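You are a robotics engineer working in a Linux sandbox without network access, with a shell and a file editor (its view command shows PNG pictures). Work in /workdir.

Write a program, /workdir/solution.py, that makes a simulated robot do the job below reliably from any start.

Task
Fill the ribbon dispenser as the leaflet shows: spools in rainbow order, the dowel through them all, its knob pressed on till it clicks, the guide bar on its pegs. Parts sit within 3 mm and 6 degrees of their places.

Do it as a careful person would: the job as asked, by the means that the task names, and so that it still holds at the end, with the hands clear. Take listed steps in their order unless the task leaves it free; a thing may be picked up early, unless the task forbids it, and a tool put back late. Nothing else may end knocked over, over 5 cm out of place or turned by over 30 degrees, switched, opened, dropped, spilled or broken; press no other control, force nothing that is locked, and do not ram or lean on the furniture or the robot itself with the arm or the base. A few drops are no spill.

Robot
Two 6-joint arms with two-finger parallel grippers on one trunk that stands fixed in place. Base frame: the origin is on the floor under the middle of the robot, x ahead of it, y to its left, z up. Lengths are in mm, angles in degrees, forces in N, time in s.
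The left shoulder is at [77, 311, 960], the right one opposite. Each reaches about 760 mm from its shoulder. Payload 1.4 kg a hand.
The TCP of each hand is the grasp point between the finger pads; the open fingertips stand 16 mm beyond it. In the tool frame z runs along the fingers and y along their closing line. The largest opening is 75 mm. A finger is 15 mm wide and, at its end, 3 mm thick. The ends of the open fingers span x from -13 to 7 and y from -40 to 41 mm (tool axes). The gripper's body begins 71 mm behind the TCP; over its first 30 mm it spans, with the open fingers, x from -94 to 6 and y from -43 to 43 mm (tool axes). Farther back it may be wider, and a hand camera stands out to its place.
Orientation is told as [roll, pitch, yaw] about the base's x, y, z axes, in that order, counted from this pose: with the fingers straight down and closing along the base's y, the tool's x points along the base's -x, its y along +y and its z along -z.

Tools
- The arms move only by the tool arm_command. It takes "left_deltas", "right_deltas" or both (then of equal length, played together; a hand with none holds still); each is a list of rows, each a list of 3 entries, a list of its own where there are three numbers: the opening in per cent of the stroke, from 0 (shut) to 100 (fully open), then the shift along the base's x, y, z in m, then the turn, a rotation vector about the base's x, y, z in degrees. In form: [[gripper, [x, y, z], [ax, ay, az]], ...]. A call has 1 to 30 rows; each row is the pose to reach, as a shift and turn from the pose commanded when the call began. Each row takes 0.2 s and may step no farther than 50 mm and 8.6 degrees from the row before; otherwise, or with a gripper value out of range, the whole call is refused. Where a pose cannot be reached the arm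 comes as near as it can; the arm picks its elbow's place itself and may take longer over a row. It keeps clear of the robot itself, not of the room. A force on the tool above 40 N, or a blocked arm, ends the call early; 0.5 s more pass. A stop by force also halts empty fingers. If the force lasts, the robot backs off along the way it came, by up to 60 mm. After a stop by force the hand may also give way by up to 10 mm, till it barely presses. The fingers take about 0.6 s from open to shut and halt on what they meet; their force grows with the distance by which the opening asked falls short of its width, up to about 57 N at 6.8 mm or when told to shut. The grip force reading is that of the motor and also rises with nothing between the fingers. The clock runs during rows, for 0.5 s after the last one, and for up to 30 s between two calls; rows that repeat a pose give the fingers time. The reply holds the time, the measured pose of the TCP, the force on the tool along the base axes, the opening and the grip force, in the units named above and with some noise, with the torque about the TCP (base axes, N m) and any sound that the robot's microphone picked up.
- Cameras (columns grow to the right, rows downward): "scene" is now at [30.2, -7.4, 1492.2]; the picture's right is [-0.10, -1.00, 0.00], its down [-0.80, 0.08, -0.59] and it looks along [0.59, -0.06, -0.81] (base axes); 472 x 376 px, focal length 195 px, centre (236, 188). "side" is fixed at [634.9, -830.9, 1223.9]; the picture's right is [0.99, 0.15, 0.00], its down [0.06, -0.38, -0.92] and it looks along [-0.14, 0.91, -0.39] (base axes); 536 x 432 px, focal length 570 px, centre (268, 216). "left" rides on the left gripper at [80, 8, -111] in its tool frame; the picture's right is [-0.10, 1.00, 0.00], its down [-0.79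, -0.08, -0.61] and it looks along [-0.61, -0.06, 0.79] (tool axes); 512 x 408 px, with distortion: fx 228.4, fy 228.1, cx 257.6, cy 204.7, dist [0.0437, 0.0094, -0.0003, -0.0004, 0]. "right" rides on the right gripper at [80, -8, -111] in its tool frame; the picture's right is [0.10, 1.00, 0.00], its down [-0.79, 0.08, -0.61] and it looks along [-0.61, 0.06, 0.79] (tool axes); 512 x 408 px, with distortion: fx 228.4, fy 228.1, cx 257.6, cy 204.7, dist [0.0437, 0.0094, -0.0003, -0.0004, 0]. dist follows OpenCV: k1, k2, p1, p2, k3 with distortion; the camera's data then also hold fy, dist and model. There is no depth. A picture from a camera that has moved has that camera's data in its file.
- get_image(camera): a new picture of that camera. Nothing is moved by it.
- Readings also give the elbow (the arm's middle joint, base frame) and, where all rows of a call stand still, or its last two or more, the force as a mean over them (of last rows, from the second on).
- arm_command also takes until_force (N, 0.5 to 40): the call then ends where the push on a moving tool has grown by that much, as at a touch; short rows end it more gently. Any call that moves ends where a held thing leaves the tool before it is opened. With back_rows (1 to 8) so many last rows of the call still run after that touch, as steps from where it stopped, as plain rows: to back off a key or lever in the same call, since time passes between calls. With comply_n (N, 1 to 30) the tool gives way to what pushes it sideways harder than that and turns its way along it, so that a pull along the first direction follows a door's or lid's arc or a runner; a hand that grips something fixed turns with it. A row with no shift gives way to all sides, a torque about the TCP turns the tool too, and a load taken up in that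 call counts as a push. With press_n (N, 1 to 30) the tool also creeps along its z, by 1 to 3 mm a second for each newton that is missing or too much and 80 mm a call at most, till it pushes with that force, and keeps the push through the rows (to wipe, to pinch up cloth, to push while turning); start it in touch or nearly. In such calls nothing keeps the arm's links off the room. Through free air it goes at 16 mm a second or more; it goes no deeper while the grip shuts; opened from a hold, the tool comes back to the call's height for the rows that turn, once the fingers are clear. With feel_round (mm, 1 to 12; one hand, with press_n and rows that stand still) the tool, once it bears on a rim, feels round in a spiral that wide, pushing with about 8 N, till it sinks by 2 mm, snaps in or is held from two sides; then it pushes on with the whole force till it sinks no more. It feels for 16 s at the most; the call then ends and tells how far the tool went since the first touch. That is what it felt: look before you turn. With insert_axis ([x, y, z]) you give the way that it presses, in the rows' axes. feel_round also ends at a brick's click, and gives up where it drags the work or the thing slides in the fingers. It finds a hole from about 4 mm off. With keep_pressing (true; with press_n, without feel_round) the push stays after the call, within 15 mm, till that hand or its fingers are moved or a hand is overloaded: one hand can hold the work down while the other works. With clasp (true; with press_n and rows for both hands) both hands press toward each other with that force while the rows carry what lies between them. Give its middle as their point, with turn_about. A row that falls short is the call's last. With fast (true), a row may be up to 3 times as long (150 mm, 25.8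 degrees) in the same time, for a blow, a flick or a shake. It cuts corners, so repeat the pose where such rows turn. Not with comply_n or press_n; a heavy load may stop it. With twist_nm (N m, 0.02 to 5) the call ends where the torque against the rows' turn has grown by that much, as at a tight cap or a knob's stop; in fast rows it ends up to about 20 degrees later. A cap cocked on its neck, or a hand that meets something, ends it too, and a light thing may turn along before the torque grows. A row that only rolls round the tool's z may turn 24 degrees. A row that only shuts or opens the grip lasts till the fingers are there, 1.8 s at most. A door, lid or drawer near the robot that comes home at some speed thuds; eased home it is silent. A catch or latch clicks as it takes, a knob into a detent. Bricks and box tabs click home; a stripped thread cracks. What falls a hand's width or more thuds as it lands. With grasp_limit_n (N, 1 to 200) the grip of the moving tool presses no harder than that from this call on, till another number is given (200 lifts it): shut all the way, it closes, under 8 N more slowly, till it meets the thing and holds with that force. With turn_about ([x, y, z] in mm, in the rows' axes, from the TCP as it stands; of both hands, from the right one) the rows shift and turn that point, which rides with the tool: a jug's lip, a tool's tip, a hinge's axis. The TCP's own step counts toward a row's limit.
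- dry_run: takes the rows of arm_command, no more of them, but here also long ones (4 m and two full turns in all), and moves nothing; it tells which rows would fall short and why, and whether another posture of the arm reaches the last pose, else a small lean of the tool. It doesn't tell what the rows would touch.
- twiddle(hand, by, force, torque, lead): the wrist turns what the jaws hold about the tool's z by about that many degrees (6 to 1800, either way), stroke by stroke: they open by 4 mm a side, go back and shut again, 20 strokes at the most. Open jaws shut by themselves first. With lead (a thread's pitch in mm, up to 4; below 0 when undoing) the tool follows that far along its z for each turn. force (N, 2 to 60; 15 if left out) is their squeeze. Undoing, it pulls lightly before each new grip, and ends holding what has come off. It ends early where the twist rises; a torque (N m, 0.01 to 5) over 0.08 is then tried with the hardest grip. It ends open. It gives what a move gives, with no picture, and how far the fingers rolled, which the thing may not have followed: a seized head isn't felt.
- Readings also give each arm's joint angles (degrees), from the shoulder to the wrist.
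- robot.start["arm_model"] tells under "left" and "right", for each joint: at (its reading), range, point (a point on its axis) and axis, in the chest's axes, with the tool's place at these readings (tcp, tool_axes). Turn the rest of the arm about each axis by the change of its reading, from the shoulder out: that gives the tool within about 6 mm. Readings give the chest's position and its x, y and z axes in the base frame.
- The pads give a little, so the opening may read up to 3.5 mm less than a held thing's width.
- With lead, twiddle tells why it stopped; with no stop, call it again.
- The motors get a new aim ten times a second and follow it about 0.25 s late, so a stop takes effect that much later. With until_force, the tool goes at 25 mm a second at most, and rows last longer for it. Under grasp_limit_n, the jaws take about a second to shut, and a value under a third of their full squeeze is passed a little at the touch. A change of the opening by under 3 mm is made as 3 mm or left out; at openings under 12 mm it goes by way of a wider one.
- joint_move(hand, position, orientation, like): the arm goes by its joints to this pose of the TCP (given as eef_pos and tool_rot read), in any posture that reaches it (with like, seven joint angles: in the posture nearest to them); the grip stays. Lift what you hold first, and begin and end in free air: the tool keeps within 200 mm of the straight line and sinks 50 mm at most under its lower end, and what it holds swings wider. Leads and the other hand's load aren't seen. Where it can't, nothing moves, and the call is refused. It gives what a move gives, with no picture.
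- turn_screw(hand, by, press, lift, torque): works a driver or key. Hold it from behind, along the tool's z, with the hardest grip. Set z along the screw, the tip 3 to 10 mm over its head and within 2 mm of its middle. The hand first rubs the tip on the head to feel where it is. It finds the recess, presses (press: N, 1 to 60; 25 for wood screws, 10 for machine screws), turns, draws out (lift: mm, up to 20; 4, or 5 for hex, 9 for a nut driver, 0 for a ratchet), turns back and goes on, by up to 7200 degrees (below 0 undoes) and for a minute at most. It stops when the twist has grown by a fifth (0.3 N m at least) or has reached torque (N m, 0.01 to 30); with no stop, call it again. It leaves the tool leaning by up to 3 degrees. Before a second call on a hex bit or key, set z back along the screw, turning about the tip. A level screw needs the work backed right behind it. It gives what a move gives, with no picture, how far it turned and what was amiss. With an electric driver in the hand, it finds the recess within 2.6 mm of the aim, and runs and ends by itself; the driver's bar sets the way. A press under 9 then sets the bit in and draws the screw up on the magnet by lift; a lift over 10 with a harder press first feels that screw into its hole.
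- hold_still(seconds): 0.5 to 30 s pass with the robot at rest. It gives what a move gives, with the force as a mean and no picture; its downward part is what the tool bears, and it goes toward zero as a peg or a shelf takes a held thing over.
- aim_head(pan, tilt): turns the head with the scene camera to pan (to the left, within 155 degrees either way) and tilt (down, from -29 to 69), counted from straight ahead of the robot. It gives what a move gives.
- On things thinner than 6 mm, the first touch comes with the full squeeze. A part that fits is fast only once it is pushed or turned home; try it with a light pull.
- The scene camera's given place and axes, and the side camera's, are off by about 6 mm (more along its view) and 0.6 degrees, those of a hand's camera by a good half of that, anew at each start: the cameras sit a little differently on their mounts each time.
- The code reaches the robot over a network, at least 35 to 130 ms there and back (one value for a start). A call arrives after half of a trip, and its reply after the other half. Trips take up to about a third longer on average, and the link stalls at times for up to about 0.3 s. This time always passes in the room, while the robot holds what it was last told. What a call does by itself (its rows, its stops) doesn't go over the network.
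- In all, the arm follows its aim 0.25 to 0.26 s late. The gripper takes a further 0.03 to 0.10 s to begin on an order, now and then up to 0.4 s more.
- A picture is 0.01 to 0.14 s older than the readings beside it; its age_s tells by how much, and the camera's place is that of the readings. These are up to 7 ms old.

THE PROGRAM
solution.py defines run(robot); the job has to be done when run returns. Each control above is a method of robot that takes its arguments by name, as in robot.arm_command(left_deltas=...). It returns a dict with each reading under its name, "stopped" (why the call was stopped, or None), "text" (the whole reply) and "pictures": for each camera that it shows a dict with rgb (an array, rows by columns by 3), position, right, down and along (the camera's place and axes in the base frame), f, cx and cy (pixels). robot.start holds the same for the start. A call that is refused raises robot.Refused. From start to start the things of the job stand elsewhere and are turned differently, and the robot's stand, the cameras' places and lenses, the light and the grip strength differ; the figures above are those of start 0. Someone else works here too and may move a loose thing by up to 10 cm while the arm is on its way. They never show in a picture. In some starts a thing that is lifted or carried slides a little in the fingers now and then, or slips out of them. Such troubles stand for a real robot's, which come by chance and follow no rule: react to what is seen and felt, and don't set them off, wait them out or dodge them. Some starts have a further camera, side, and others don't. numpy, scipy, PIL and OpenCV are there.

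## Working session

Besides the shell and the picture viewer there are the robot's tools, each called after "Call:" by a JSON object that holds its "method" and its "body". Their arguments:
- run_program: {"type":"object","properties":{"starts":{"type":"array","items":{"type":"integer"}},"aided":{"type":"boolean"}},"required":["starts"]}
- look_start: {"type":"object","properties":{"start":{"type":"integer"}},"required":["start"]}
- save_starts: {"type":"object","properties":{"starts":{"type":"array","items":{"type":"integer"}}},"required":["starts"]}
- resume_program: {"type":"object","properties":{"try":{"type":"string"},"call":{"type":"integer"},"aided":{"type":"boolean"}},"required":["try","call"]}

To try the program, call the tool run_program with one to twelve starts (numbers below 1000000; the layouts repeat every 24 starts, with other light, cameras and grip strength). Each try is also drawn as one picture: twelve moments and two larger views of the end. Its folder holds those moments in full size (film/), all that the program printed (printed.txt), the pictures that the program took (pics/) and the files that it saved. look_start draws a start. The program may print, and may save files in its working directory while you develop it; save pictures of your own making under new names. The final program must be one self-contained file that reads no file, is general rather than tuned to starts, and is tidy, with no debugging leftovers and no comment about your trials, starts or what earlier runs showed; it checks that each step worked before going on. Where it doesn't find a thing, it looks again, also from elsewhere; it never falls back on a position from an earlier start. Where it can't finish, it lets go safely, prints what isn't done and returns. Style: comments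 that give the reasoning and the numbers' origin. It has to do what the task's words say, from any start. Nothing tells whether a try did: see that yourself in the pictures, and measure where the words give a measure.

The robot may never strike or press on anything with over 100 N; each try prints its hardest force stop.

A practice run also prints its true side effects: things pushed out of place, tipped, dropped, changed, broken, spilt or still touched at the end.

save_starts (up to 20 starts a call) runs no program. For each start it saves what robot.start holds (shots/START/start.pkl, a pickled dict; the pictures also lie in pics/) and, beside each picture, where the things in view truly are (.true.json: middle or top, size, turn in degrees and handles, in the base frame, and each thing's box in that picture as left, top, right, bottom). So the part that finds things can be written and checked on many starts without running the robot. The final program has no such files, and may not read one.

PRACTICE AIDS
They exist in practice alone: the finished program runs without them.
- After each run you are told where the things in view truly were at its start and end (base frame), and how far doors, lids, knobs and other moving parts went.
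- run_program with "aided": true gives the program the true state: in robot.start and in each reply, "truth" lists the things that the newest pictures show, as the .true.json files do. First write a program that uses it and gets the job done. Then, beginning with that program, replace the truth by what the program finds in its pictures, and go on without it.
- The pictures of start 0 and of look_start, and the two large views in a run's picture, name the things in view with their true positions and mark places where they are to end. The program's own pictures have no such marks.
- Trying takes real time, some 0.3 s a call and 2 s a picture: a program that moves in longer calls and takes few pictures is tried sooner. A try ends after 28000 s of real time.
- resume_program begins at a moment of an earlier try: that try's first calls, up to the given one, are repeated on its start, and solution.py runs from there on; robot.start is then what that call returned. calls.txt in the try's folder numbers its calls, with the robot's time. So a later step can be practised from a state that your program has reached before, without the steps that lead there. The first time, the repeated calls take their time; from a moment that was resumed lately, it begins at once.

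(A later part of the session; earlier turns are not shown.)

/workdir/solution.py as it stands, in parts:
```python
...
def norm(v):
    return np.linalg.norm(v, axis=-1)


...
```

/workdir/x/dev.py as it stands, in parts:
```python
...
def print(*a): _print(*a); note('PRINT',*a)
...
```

Call:
{"method": "run_program", "body": {"starts": [213,183,185,188,190,192,193,196,198,201,202,203]}}

```text
start 213: the program ran to its end; ended at 743 s after 303 calls; force stops 0; side effects: none; picture: runs/034_start213/film.png
truly, at the start (base frame, mm): dispenser cradle middle [537.0, 79.0, 773.0], turned -89.0 degrees; red satin spool middle [535.0, -169.0, 774.0], turned -159.0 degrees; orange satin spool middle [497.0, 387.0, 774.0], turned 157.0 degrees; yellow satin spool middle [456.0, 287.0, 774.0], turned -23.0 degrees; green satin spool middle [515.0, -119.0, 774.0], turned 21.0 degrees; blue satin spool middle [477.0, 337.0, 774.0], turned 157.0 degrees; purple satin spool middle [554.0, -220.0, 774.0], turned 21.0 degrees; spool dowel middle [685.0, -111.0, 759.0], turned -40.0 degrees; guide bar middle [475.0, 46.0, 750.0], turned -83.0 degrees; end knob middle [505.0, 228.0, 750.0], turned -55.0 degrees; spool holder middle [477.0, 337.0, 749.0], turned -113.0 degrees; spool holder middle [535.0, -169.0, 749.0], turned -69.0 degrees
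truly, at the end (base frame, mm): dispenser cradle middle [538.0, 103.0, 773.0], turned -90.0 degrees; red satin spool middle [549.0, 174.0, 777.0], turned 0.0 degrees; orange satin spool middle [549.0, 146.0, 777.0], turned 0.0 degrees; yellow satin spool middle [549.0, 117.0, 777.0], turned 0.0 degrees; green satin spool middle [549.0, 89.0, 777.0], turned 0.0 degrees; blue satin spool middle [549.0, 61.0, 777.0], turned 0.0 degrees; purple satin spool middle [549.0, 33.0, 777.0], turned 0.0 degrees; spool dowel middle [549.0, 99.0, 776.0], turned 0.0 degrees; guide bar middle [503.0, 103.0, 758.0], turned 90.0 degrees; end knob middle [549.0, 206.0, 776.0], turned 0.0 degrees; spool holder middle [474.0, 338.0, 749.0], turned -113.0 degrees; spool holder middle [534.0, -170.0, 749.0], turned -70.0 degrees
dowel: the dowel is stuck 24 mm short
bar: the bar slipped out of the left hand
The dispenser is filled.

start 183: the program ran to its end; ended at 699 s after 288 calls; force stops 0; side effects: none; picture: runs/034_start183/film.png
truly, at the start (base frame, mm): dispenser cradle middle [527.0, 137.0, 773.0], turned -53.0 degrees; red satin spool middle [531.0, -162.0, 774.0], turned -177.0 degrees; orange satin spool middle [393.0, 372.0, 774.0], turned -133.0 degrees; yellow satin spool middle [472.0, 298.0, 774.0], turned 47.0 degrees; green satin spool middle [528.0, -108.0, 774.0], turned 3.0 degrees; blue satin spool middle [432.0, 335.0, 774.0], turned -133.0 degrees; purple satin spool middle [534.0, -216.0, 774.0], turned 3.0 degrees; spool dowel middle [732.0, -115.0, 759.0], turned -34.0 degrees; guide bar middle [496.0, 53.0, 750.0], turned -43.0 degrees; end knob middle [495.0, 412.0, 750.0], turned 65.0 degrees; grooved post middle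 [542.0, -513.0, 814.0], turned -79.0 degrees; spool holder middle [432.0, 335.0, 749.0], turned -43.0 degrees; grooved post middle [593.0, -503.0, 814.0], turned -79.0 degrees; grooved post middle [644.0, -493.0, 814.0], turned -79.0 degrees; post stand middle [619.0, -498.0, 751.0], turned 11.0 degrees; crown frame middle [603.0, -638.0, 749.0], turned -74.0 degrees
truly, at the end (base frame, mm): dispenser cradle middle [542.0, 155.0, 773.0], turned -66.0 degrees; red satin spool middle [522.0, 224.0, 777.0], turned 24.0 degrees; orange satin spool middle [534.0, 198.0, 777.0], turned -155.0 degrees; yellow satin spool middle [546.0, 173.0, 777.0], turned 24.0 degrees; green satin spool middle [557.0, 148.0, 777.0], turned -156.0 degrees; blue satin spool middle [569.0, 122.0, 777.0], turned 24.0 degrees; purple satin spool middle [580.0, 97.0, 777.0], turned 24.0 degrees; spool dowel middle [553.0, 156.0, 776.0], turned 24.0 degrees; guide bar middle [509.0, 141.0, 758.0], turned -66.0 degrees; end knob middle [509.0, 254.0, 776.0], turned -156.0 degrees; spool holder middle [430.0, 333.0, 749.0], turned -43.0 degrees; grooved post middle [542.0, -513.0, 814.0], turned -79.0 degrees; spool holder middle [529.0, -162.0, 749.0], turned -87.0 degrees; grooved post middle [593.0, -503.0, 814.0], turned -79.0 degrees
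The dispenser is filled.

start 185: the program ran to its end; ended at 774 s after 319 calls; force stops 0; side effects: none; picture: runs/034_start185/film.png
truly, at the start (base frame, mm): dispenser cradle middle [398.0, 398.0, 773.0], turned -22.0 degrees; red satin spool middle [555.0, 193.0, 774.0], turned -126.0 degrees; orange satin spool middle [201.0, 550.0, 774.0], turned -105.0 degrees; yellow satin spool middle [305.0, 521.0, 774.0], turned 75.0 degrees; green satin spool middle [512.0, 224.0, 774.0], turned 54.0 degrees; blue satin spool middle [253.0, 535.0, 774.0], turned -105.0 degrees; purple satin spool middle [599.0, 161.0, 774.0], turned 54.0 degrees; spool dowel middle [656.0, 333.0, 759.0], turned 8.0 degrees; guide bar middle [368.0, 302.0, 750.0], turned -20.0 degrees; end knob middle [219.0, 619.0, 750.0], turned 116.0 degrees; spool holder middle [253.0, 535.0, 749.0], turned -15.0 degrees; spool holder middle [555.0, 193.0, 749.0], turned -36.0 degrees
truly, at the end (base frame, mm): dispenser cradle middle [396.0, 403.0, 773.0], turned -33.0 degrees; red satin spool middle [343.0, 450.0, 777.0], turned -123.0 degrees; orange satin spool middle [367.0, 436.0, 777.0], turned 57.0 degrees; yellow satin spool middle [390.0, 420.0, 777.0], turned 57.0 degrees; green satin spool middle [414.0, 404.0, 777.0], turned -123.0 degrees; blue satin spool middle [437.0, 389.0, 777.0], turned -123.0 degrees; purple satin spool middle [461.0, 373.0, 777.0], turned -123.0 degrees; spool dowel middle [406.0, 409.0, 776.0], turned 57.0 degrees; guide bar middle [377.0, 373.0, 758.0], turned -33.0 degrees; end knob middle [316.0, 468.0, 776.0], turned -123.0 degrees; spool holder middle [253.0, 535.0, 749.0], turned -15.0 degrees
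The dispenser is filled.

start 188: the program ran to its end; ended at 617 s after 261 calls; force stops 0; side effects: none; picture: runs/034_start188/film.png
truly, at the start (base frame, mm): dispenser cradle middle [480.0, 73.0, 773.0], turned -70.0 degrees; red satin spool middle [480.0, -147.0, 774.0], turned -131.0 degrees; orange satin spool middle [412.0, 336.0, 774.0], turned -136.0 degrees; yellow satin spool middle [486.0, 258.0, 774.0], turned 44.0 degrees; green satin spool middle [440.0, -111.0, 774.0], turned 48.0 degrees; blue satin spool middle [449.0, 297.0, 774.0], turned -136.0 degrees; purple satin spool middle [520.0, -183.0, 774.0], turned 48.0 degrees; spool dowel middle [684.0, -156.0, 759.0], turned -60.0 degrees; guide bar middle [376.0, 94.0, 750.0], turned -73.0 degrees; end knob middle [366.0, 441.0, 750.0], turned -62.0 degrees; spool holder middle [449.0, 297.0, 749.0], turned -46.0 degrees; grooved post middle [507.0, -548.0, 814.0], turned -79.0 degrees; grooved post middle [558.0, -538.0, 814.0], turned -79.0 degrees; grooved post middle [609.0, -528.0, 814.0], turned -79.0 degrees; post stand middle [583.0, -533.0, 751.0], turned 11.0 degrees; grooved post middle [660.0, -518.0, 814.0], turned -79.0 degrees
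truly, at the end (base frame, mm): dispenser cradle middle [475.0, 79.0, 773.0], turned -61.0 degrees; red satin spool middle [450.0, 145.0, 777.0], turned 29.0 degrees; orange satin spool middle [464.0, 122.0, 777.0], turned 29.0 degrees; yellow satin spool middle [478.0, 97.0, 777.0], turned 29.0 degrees; green satin spool middle [491.0, 72.0, 777.0], turned -151.0 degrees; blue satin spool middle [505.0, 48.0, 777.0], turned 29.0 degrees; purple satin spool middle [518.0, 23.0, 777.0], turned 29.0 degrees; spool dowel middle [486.0, 81.0, 776.0], turned 29.0 degrees; guide bar middle [444.0, 62.0, 758.0], turned -61.0 degrees; end knob middle [434.0, 174.0, 776.0], turned 29.0 degrees; spool holder middle [457.0, 303.0, 749.0], turned -45.0 degrees; grooved post middle [507.0, -548.0, 814.0], turned -79.0 degrees; spool holder middle [478.0, -149.0, 749.0], turned -41.0 degrees; grooved post middle [558.0, -538.0, 814.0], turned -79.0 degrees
The dispenser is filled.

start 190: the program ran to its end; ended at 705 s after 290 calls; force stops 0; side effects: none; picture: runs/034_start190/film.png
truly, at the start (base frame, mm): dispenser cradle middle [486.0, 124.0, 773.0], turned -94.0 degrees; red satin spool middle [528.0, -164.0, 774.0], turned -173.0 degrees; orange satin spool middle [375.0, 438.0, 774.0], turned -179.0 degrees; yellow satin spool middle [377.0, 330.0, 774.0], turned 1.0 degrees; green satin spool middle [522.0, -110.0, 774.0], turned 6.0 degrees; blue satin spool middle [376.0, 384.0, 774.0], turned -179.0 degrees; purple satin spool middle [534.0, -217.0, 774.0], turned 6.0 degrees; spool dowel middle [652.0, -29.0, 759.0], turned -25.0 degrees; guide bar middle [395.0, 136.0, 750.0], turned -81.0 degrees; end knob middle [578.0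, 453.0, 750.0], turned 139.0 degrees; spool holder middle [376.0, 384.0, 749.0], turned -89.0 degrees; spool holder middle [528.0, -164.0, 749.0], turned -84.0 degrees; dowel rest middle [654.0, -31.0, 751.0], turned -53.0 degrees
truly, at the end (base frame, mm): dispenser cradle middle [485.0, 137.0, 773.0], turned -77.0 degrees; red satin spool middle [480.0, 207.0, 777.0], turned 13.0 degrees; orange satin spool middle [486.0, 181.0, 777.0], turned 13.0 degrees; yellow satin spool middle [493.0, 153.0, 777.0], turned 13.0 degrees; green satin spool middle [500.0, 125.0, 777.0], turned 13.0 degrees; blue satin spool middle [506.0, 98.0, 777.0], turned 13.0 degrees; purple satin spool middle [512.0, 71.0, 777.0], turned 13.0 degrees; spool dowel middle [497.0, 135.0, 776.0], turned 13.0 degrees; guide bar middle [451.0, 129.0, 758.0], turned -77.0 degrees; end knob middle [472.0, 239.0, 776.0], turned -167.0 degrees; spool holder middle [374.0, 384.0, 749.0], turned -89.0 degrees; grooved post middle [507.0, -477.0, 814.0], turned -79.0 degrees; grooved post middle [558.0, -467.0, 814.0], turned -79.0 degrees; spool holder middle [527.0, -164.0, 749.0], turned -83.0 degrees; grooved post middle [609.0, -457.0, 814.0], turned -79.0 degrees
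dowel: the dowel is stuck 32 mm short
The dispenser is filled.

start 192: the program ran to its end; ended at 739 s after 308 calls; force stops 0; side effects: none; picture: runs/034_start192/film.png
truly, at the start (base frame, mm): dispenser cradle middle [554.0, 48.0, 773.0], turned -107.0 degrees; red satin spool middle [529.0, -202.0, 774.0], turned -166.0 degrees; orange satin spool middle [478.0, 309.0, 774.0], turned -180.0 degrees; yellow satin spool middle [478.0, 201.0, 774.0], turned 0.0 degrees; green satin spool middle [516.0, -150.0, 774.0], turned 13.0 degrees; blue satin spool middle [478.0, 255.0, 774.0], turned 180.0 degrees; purple satin spool middle [541.0, -255.0, 774.0], turned 13.0 degrees; spool dowel middle [710.0, -91.0, 759.0], turned -68.0 degrees; guide bar middle [456.0, 40.0, 750.0], turned -76.0 degrees; end knob middle [599.0, 302.0, 750.0], turned 172.0 degrees; grooved post middle [577.0, -548.0, 814.0], turned -79.0 degrees; spool holder middle [478.0, 255.0, 749.0], turned -90.0 degrees; grooved post middle [629.0, -538.0, 814.0], turned -79.0 degrees
truly, at the end (base frame, mm): dispenser cradle middle [559.0, 53.0, 773.0], turned -94.0 degrees; red satin spool middle [575.0, 122.0, 777.0], turned -4.0 degrees; orange satin spool middle [572.0, 96.0, 777.0], turned -4.0 degrees; yellow satin spool middle [570.0, 67.0, 777.0], turned -4.0 degrees; green satin spool middle [569.0, 38.0, 777.0], turned -4.0 degrees; blue satin spool middle [566.0, 11.0, 777.0], turned -4.0 degrees; purple satin spool middle [564.0, -17.0, 777.0], turned -4.0 degrees; spool dowel middle [569.0, 49.0, 776.0], turned -4.0 degrees; guide bar middle [524.0, 56.0, 758.0], turned 86.0 degrees; end knob middle [577.0, 155.0, 776.0], turned -4.0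 degrees; spool holder middle [475.0, 254.0, 749.0], turned -90.0 degrees; spool holder middle [527.0, -203.0, 749.0], turned -77.0 degrees
The dispenser is filled.

start 193: the program ran to its end; ended at 643 s after 273 calls; force stops 0; side effects: none; picture: runs/034_start193/film.png
truly, at the start (base frame, mm): dispenser cradle middle [498.0, 187.0, 773.0], turned -86.0 degrees; red satin spool middle [491.0, -77.0, 774.0], turned -157.0 degrees; orange satin spool middle [443.0, 445.0, 774.0], turned 177.0 degrees; yellow satin spool middle [436.0, 337.0, 774.0], turned -3.0 degrees; green satin spool middle [470.0, -27.0, 774.0], turned 23.0 degrees; blue satin spool middle [440.0, 391.0, 774.0], turned 176.0 degrees; purple satin spool middle [512.0, -126.0, 774.0], turned 23.0 degrees; spool dowel middle [675.0, 4.0, 759.0], turned -47.0 degrees; guide bar middle [424.0, 123.0, 750.0], turned -85.0 degrees; end knob middle [597.0, 491.0, 750.0], turned -51.0 degrees; spool holder middle [440.0, 391.0, 749.0], turned -93.0 degrees; grooved post middle [542.0, -442.0, 814.0], turned -79.0 degrees; grooved post middle [593.0, -432.0, 814.0], turned -79.0 degrees; grooved post middle [644.0, -422.0, 814.0], turned -79.0 degrees; post stand middle [619.0, -427.0, 751.0], turned 11.0 degrees; spool holder middle [491.0, -77.0, 749.0], turned -67.0 degrees
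truly, at the end (base frame, mm): dispenser cradle middle [496.0, 195.0, 773.0], turned -78.0 degrees; red satin spool middle [492.0, 266.0, 777.0], turned -168.0 degrees; orange satin spool middle [498.0, 238.0, 777.0], turned 12.0 degrees; yellow satin spool middle [503.0, 211.0, 777.0], turned -168.0 degrees; green satin spool middle [509.0, 183.0, 777.0], turned -168.0 degrees; blue satin spool middle [515.0, 155.0, 777.0], turned -168.0 degrees; purple satin spool middle [521.0, 129.0, 777.0], turned -168.0 degrees; spool dowel middle [507.0, 193.0, 776.0], turned 12.0 degrees; guide bar middle [461.0, 187.0, 758.0], turned -78.0 degrees; end knob middle [485.0, 297.0, 776.0], turned 12.0 degrees; spool holder middle [437.0, 391.0, 749.0], turned -93.0 degrees; grooved post middle [542.0, -442.0, 814.0], turned -79.0 degrees; grooved post middle [593.0, -432.0, 814.0], turned -79.0 degrees
The dispenser is filled.

start 196: the program ran to its end; ended at 901 s after 362 calls; force stops 0; side effects: none; picture: runs/034_start196/film.png
truly, at the start (base frame, mm): dispenser cradle middle [431.0, 370.0, 773.0], turned -44.0 degrees; red satin spool middle [665.0, 210.0, 774.0], turned -111.0 degrees; orange satin spool middle [125.0, 501.0, 774.0], turned -98.0 degrees; yellow satin spool middle [232.0, 485.0, 774.0], turned 82.0 degrees; green satin spool middle [615.0, 229.0, 774.0], turned 69.0 degrees; blue satin spool middle [178.0, 493.0, 774.0], turned -98.0 degrees; purple satin spool middle [715.0, 191.0, 774.0], turned 69.0 degrees; spool dowel middle [685.0, 366.0, 759.0], turned 0.0 degrees; guide bar middle [389.0, 304.0, 750.0], turned -36.0 degrees; end knob middle [327.0, 601.0, 750.0], turned -140.0 degrees; spool holder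 middle [178.0, 493.0, 749.0], turned -8.0 degrees
truly, at the end (base frame, mm): dispenser cradle middle [413.0, 360.0, 773.0], turned -55.0 degrees; red satin spool middle [381.0, 424.0, 777.0], turned -145.0 degrees; orange satin spool middle [397.0, 401.0, 777.0], turned -145.0 degrees; yellow satin spool middle [413.0, 378.0, 777.0], turned 35.0 degrees; green satin spool middle [429.0, 355.0, 777.0], turned -145.0 degrees; blue satin spool middle [445.0, 332.0, 777.0], turned 35.0 degrees; purple satin spool middle [461.0, 309.0, 777.0], turned -145.0 degrees; spool dowel middle [424.0, 363.0, 776.0], turned 35.0 degrees; guide bar middle [383.0, 340.0, 758.0], turned -56.0 degrees; end knob middle [363.0, 451.0, 776.0], turned -145.0 degrees; spool holder middle [178.0, 492.0, 749.0], turned -8.0 degrees
The dispenser is filled.

start 198: the program ran to its end; ended at 876 s after 360 calls; force stops 0; side effects: none; picture: runs/034_start198/film.png
truly, at the start (base frame, mm): dispenser cradle middle [425.0, 357.0, 773.0], turned -24.0 degrees; red satin spool middle [615.0, 180.0, 774.0], turned -93.0 degrees; orange satin spool middle [214.0, 517.0, 774.0], turned -161.0 degrees; yellow satin spool middle [249.0, 415.0, 774.0], turned 19.0 degrees; green satin spool middle [561.0, 183.0, 774.0], turned 86.0 degrees; blue satin spool middle [231.0, 466.0, 774.0], turned -161.0 degrees; purple satin spool middle [669.0, 177.0, 774.0], turned 86.0 degrees; spool dowel middle [668.0, 318.0, 759.0], turned -7.0 degrees; guide bar middle [369.0, 230.0, 750.0], turned -15.0 degrees; end knob middle [290.0, 579.0, 750.0], turned 21.0 degrees; spool holder middle [231.0, 466.0, 749.0], turned -71.0 degrees; ribbon dispenser leaflet middle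 [595.0, 615.0, 873.0], turned -35.0 degrees; spool holder middle [615.0, 180.0, 749.0], turned -4.0 degrees
truly, at the end (base frame, mm): dispenser cradle middle [414.0, 368.0, 773.0], turned -33.0 degrees; red satin spool middle [361.0, 416.0, 777.0], turned 57.0 degrees; orange satin spool middle [384.0, 400.0, 777.0], turned -123.0 degrees; yellow satin spool middle [407.0, 385.0, 777.0], turned -123.0 degrees; green satin spool middle [432.0, 369.0, 777.0], turned -123.0 degrees; blue satin spool middle [454.0, 354.0, 777.0], turned -123.0 degrees; purple satin spool middle [478.0, 339.0, 777.0], turned 57.0 degrees; spool dowel middle [423.0, 374.0, 776.0], turned -123.0 degrees; guide bar middle [394.0, 338.0, 758.0], turned -33.0 degrees; end knob middle [334.0, 433.0, 776.0], turned -123.0 degrees; spool holder middle [227.0, 464.0, 749.0], turned -72.0 degrees
knob: the fingers shut to 0 mm on the knob
The dispenser is filled.

start 201: the program ran to its end; ended at 665 s after 288 calls; force stops 0; side effects: none; picture: runs/034_start201/film.png
truly, at the start (base frame, mm): dispenser cradle middle [563.0, 98.0, 773.0], turned -61.0 degrees; red satin spool middle [551.0, -198.0, 774.0], turned -162.0 degrees; orange satin spool middle [474.0, 343.0, 774.0], turned 176.0 degrees; yellow satin spool middle [466.0, 235.0, 774.0], turned -4.0 degrees; green satin spool middle [535.0, -146.0, 774.0], turned 18.0 degrees; blue satin spool middle [470.0, 289.0, 774.0], turned 176.0 degrees; purple satin spool middle [567.0, -249.0, 774.0], turned 18.0 degrees; spool dowel middle [750.0, -81.0, 759.0], turned -33.0 degrees; guide bar middle [500.0, 30.0, 750.0], turned -51.0 degrees; end knob middle [379.0, 421.0, 750.0], turned -109.0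 degrees; spool holder middle [551.0, -198.0, 749.0], turned -72.0 degrees; spool holder middle [470.0, 289.0, 749.0], turned -94.0 degrees
truly, at the end (base frame, mm): dispenser cradle middle [579.0, 116.0, 773.0], turned -73.0 degrees; red satin spool middle [570.0, 187.0, 777.0], turned 17.0 degrees; orange satin spool middle [578.0, 161.0, 777.0], turned 17.0 degrees; yellow satin spool middle [586.0, 133.0, 777.0], turned 17.0 degrees; green satin spool middle [594.0, 106.0, 777.0], turned -163.0 degrees; blue satin spool middle [602.0, 80.0, 777.0], turned 17.0 degrees; purple satin spool middle [611.0, 53.0, 777.0], turned 17.0 degrees; spool dowel middle [591.0, 116.0, 776.0], turned 17.0 degrees; guide bar middle [545.0, 106.0, 758.0], turned -73.0 degrees; end knob middle [560.0, 218.0, 776.0], turned 17.0 degrees; spool holder middle [468.0, 289.0, 749.0], turned -94.0 degrees; spool holder middle [550.0, -198.0, 749.0], turned -73.0 degrees
The dispenser is filled.

start 202: the program ran to its end; ended at 638 s after 270 calls; force stops 0; side effects: none; picture: runs/034_start202/film.png
truly, at the start (base frame, mm): dispenser cradle middle [553.0, 22.0, 773.0], turned -63.0 degrees; red satin spool middle [526.0, -178.0, 774.0], turned 180.0 degrees; orange satin spool middle [437.0, 291.0, 774.0], turned -147.0 degrees; yellow satin spool middle [495.0, 200.0, 774.0], turned 33.0 degrees; green satin spool middle [526.0, -124.0, 774.0], turned -1.0 degrees; blue satin spool middle [466.0, 245.0, 774.0], turned -147.0 degrees; purple satin spool middle [525.0, -232.0, 774.0], turned -1.0 degrees; spool dowel middle [750.0, -133.0, 759.0], turned -44.0 degrees; guide bar middle [453.0, 49.0, 750.0], turned -80.0 degrees; end knob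 middle [584.0, 356.0, 750.0], turned 57.0 degrees; spool holder middle [466.0, 245.0, 749.0], turned -57.0 degrees; grooved post middle [577.0, -548.0, 814.0], turned -79.0 degrees; grooved post middle [629.0, -538.0, 814.0], turned -79.0 degrees; grooved post middle [680.0, -528.0, 814.0], turned -79.0 degrees
truly, at the end (base frame, mm): dispenser cradle middle [553.0, 29.0, 773.0], turned -64.0 degrees; red satin spool middle [532.0, 97.0, 777.0], turned 26.0 degrees; orange satin spool middle [544.0, 73.0, 777.0], turned 26.0 degrees; yellow satin spool middle [557.0, 47.0, 777.0], turned 26.0 degrees; green satin spool middle [568.0, 22.0, 777.0], turned -154.0 degrees; blue satin spool middle [581.0, -3.0, 777.0], turned 26.0 degrees; purple satin spool middle [593.0, -29.0, 777.0], turned 26.0 degrees; spool dowel middle [565.0, 30.0, 776.0], turned 26.0 degrees; guide bar middle [521.0, 13.0, 758.0], turned -64.0 degrees; end knob middle [518.0, 126.0, 776.0], turned -154.0 degrees; spool holder middle [466.0, 245.0, 749.0], turned -56.0 degrees; spool holder middle [523.0, -178.0, 749.0], turned -90.0 degrees
The dispenser is filled.

start 203: the program ran to its end; ended at 687 s after 276 calls; force stops 0; side effects: none; picture: runs/034_start203/film.png
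truly, at the start (base frame, mm): dispenser cradle middle [516.0, 156.0, 773.0], turned -88.0 degrees; red satin spool middle [517.0, -117.0, 774.0], turned 158.0 degrees; orange satin spool middle [391.0, 404.0, 774.0], turned -157.0 degrees; yellow satin spool middle [434.0, 305.0, 774.0], turned 23.0 degrees; green satin spool middle [538.0, -67.0, 774.0], turned -22.0 degrees; blue satin spool middle [412.0, 354.0, 774.0], turned -157.0 degrees; purple satin spool middle [497.0, -167.0, 774.0], turned -22.0 degrees; spool dowel middle [724.0, -29.0, 759.0], turned -38.0 degrees; guide bar middle [439.0, 131.0, 750.0], turned -84.0 degrees; end knob middle [525.0, 512.0, 750.0], turned 3.0 degrees; spool holder middle [412.0, 354.0, 749.0], turned -67.0 degrees; grooved post middle [542.0, -442.0, 814.0], turned -79.0 degrees; grooved post middle [593.0, -432.0, 814.0], turned -79.0 degrees; grooved post middle [644.0, -422.0, 814.0], turned -79.0 degrees; post stand middle [619.0, -427.0, 751.0], turned 11.0 degrees; crown frame middle [603.0, -567.0, 749.0], turned -74.0 degrees
truly, at the end (base frame, mm): dispenser cradle middle [512.0, 159.0, 773.0], turned -89.0 degrees; red satin spool middle [522.0, 230.0, 777.0], turned 1.0 degrees; orange satin spool middle [523.0, 202.0, 777.0], turned -179.0 degrees; yellow satin spool middle [524.0, 173.0, 777.0], turned 1.0 degrees; green satin spool middle [524.0, 145.0, 777.0], turned 1.0 degrees; blue satin spool middle [525.0, 118.0, 777.0], turned 1.0 degrees; purple satin spool middle [525.0, 88.0, 777.0], turned 1.0 degrees; spool dowel middle [524.0, 154.0, 776.0], turned 1.0 degrees; guide bar middle [477.0, 158.0, 758.0], turned -89.0 degrees; end knob middle [522.0, 261.0, 776.0], turned 1.0 degrees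; spool holder middle [409.0, 353.0, 749.0], turned -67.0 degrees; grooved post middle [542.0, -442.0, 814.0], turned -79.0 degrees; grooved post middle [593.0, -432.0, 814.0], turned -79.0 degrees
The dispenser is filled.
```

```bash
cd /workdir && cat > /tmp/q.py <<'E'
import numpy as np
D={213:"538 103 -90|549 174|549 146|549 117|549 89|549 61|549 33|549 99|503 103|549 206|537 79 -89",
183:"542 155 -66|522 224|534 198|546 173|557 148|569 122|580 97|553 156|509 141|509 254|527 137 -53",
185:"396 403 -33|343 450|367 436|390 420|414 404|437 389|461 373|406 409|377 373|316 468|398 398 -22",
188:"475 79 -61|450 145|464 122|478 97|491 72|505 48|518 23|486 81|444 62|434 174|480 73 -70",
190:"485 137 -77|480 207|486 181|493 153|500 125|506 98|512 71|497 135|451 129|472 239|486 124 -94",
192:"559 53 -94|575 122|572 96|570 67|569 38|566 11|564 -17|569 49|524 56|577 155|554 48 -107",
193:"496 195 -78|492 266|498 238|503 211|509 183|515 155|521 129|507 193|461 187|485 297|498 187 -86",
196:"413 360 -55|381 424|397 401|413 378|429 355|445 332|461 309|424 363|383 340|363 451|431 370 -44",
198:"414 368 -33|361 416|384 400|407 385|432 369|454 354|478 339|423 374|394 338|334 433|425 357 -24",
201:"579 116 -73|570 187|578 161|586 133|594 106|602 80|611 53|591 116|545 106|560 218|563 98 -61",
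202:"553 29 -64|532 97|544 73|557 47|568 22|581 -3|593 -29|565 30|521 13|518 126|553 22 -63",
203:"512 159 -89|522 230|523 202|524 173|524 145|525 118|525 88|524 154|477 158|522 261|516 156 -88"}
H=np.array([[x,11] for x in(-70,-42,-14,14,42,70)]+[[4,11],[0,-35],[-103,11]])
for s,t in D.items():
    p=[np.array(a.split(),float) for a in t.split('|')]; c=p[0]; a=np.radians(c[2]); R=np.array([[np.cos(a),-np.sin(a)],[np.sin(a),np.cos(a)]])
    L=(np.array(p[1:10])-c[:2])@R
    print(s,'off',np.linalg.norm(L-H,axis=1).round(1),'cradle moved %.0f mm %.0f deg'%(np.linalg.norm(c[:2]-p[10][:2]),abs(c[2]-p[10][2])))
E
python3 - < /tmp/q.py; cmp solution.py runs/034_start203/solution.py && echo "same file as tried"; grep -nE "open\(|pickle|truth|RESUME|time\.sleep" solution.py; grep -n "print(" solution.py; awk 'length>120' solution.py | wc -l
```

```text
213 off [1. 1. 0. 0. 0. 0. 0. 0. 0.] cradle moved 24 mm 1 deg
183 off [1.7 1.  0.8 1.5 0.9 1.6 0.7 1.1 1.2] cradle moved 23 mm 13 deg
185 off [0.5 0.9 0.3 0.7 0.4 1.1 1.2 0.6 0.5] cradle moved 5 mm 11 deg
188 off [0.9 1.  0.5 0.4 0.4 0.6 0.6 0.4 0.8] cradle moved 8 mm 9 deg
190 off [0.7 0.7 0.4 1.4 1.  0.6 0.7 0.2 1. ] cradle moved 13 mm 17 deg
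192 off [0.2 2.1 1.2 0.3 1.2 1.2 1.  0.6 0.2] cradle moved 7 mm 13 deg
193 off [0.3 0.4 0.8 0.9 1.3 0.4 0.7 1.1 1.1] cradle moved 8 mm 8 deg
196 off [0.9 1.  1.  1.1 1.1 1.2 0.3 1.3 0.3] cradle moved 21 mm 11 deg
198 off [0.7 0.8 1.3 0.7 1.3 0.7 1.1 1.1 0.5] cradle moved 16 mm 9 deg
201 off [1.3 1.8 0.7 0.4 1.  1.2 0.7 0.6 0.7] cradle moved 24 mm 12 deg
202 off [0.3 1.5 0.6 1.3 1.  0.6 0.4 0.9 0.5] cradle moved 7 mm 1 deg
203 off [0.8 1.1 1.3 0.8 1.5 1.4 1.5 0.4 1.4] cradle moved 5 mm 1 deg
same file as tried
2648:                print(f'{what}: {why}')
2699:            print(why)
2717:        print('Not done: ' + ', '.join(undone) if undone else 'The dispenser is filled.')
2727:        print(why)
0
```

View /workdir/runs/034_start213/film.png

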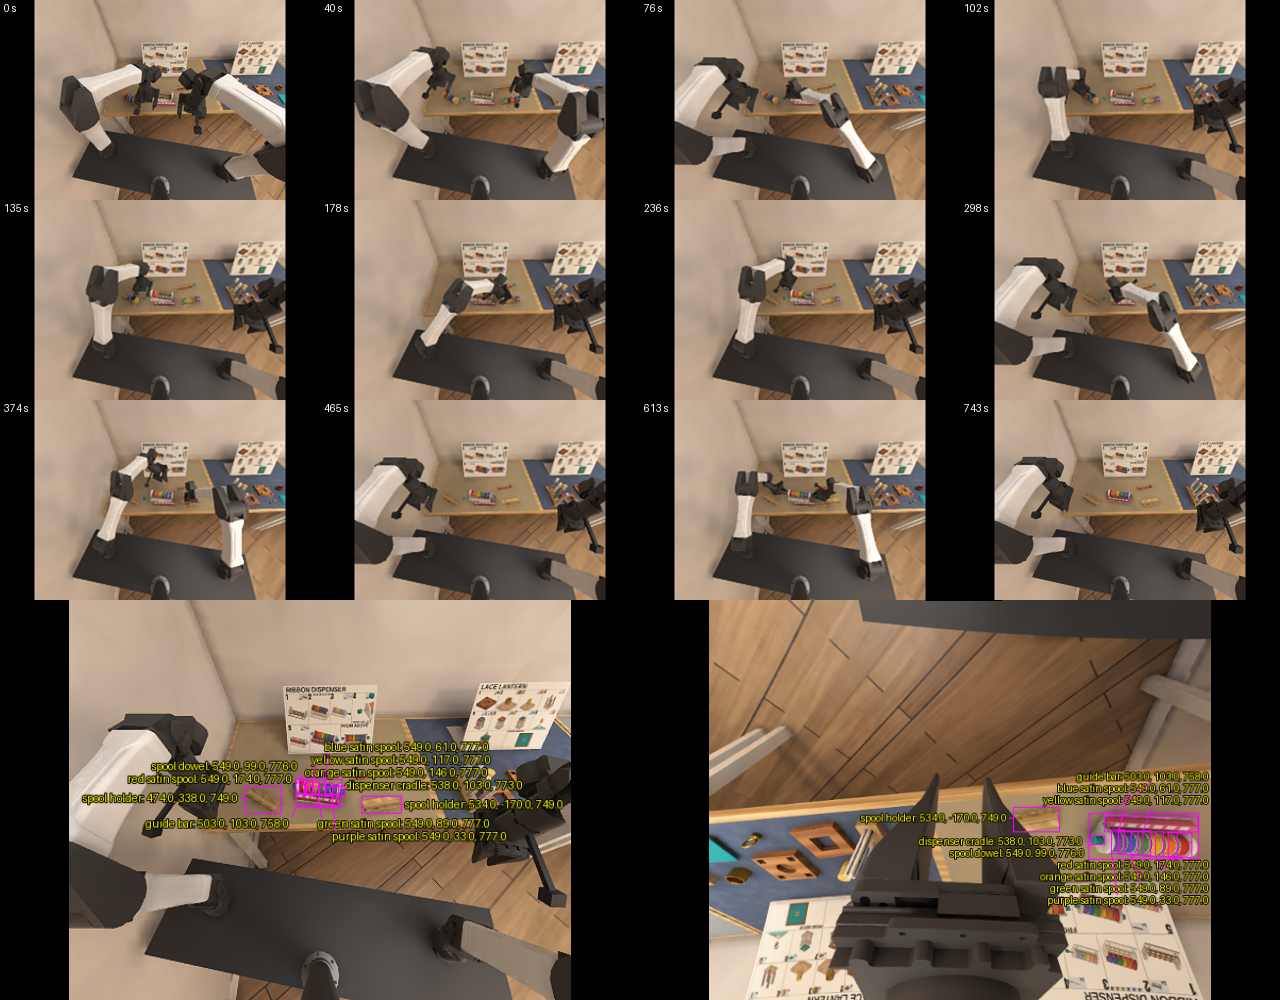

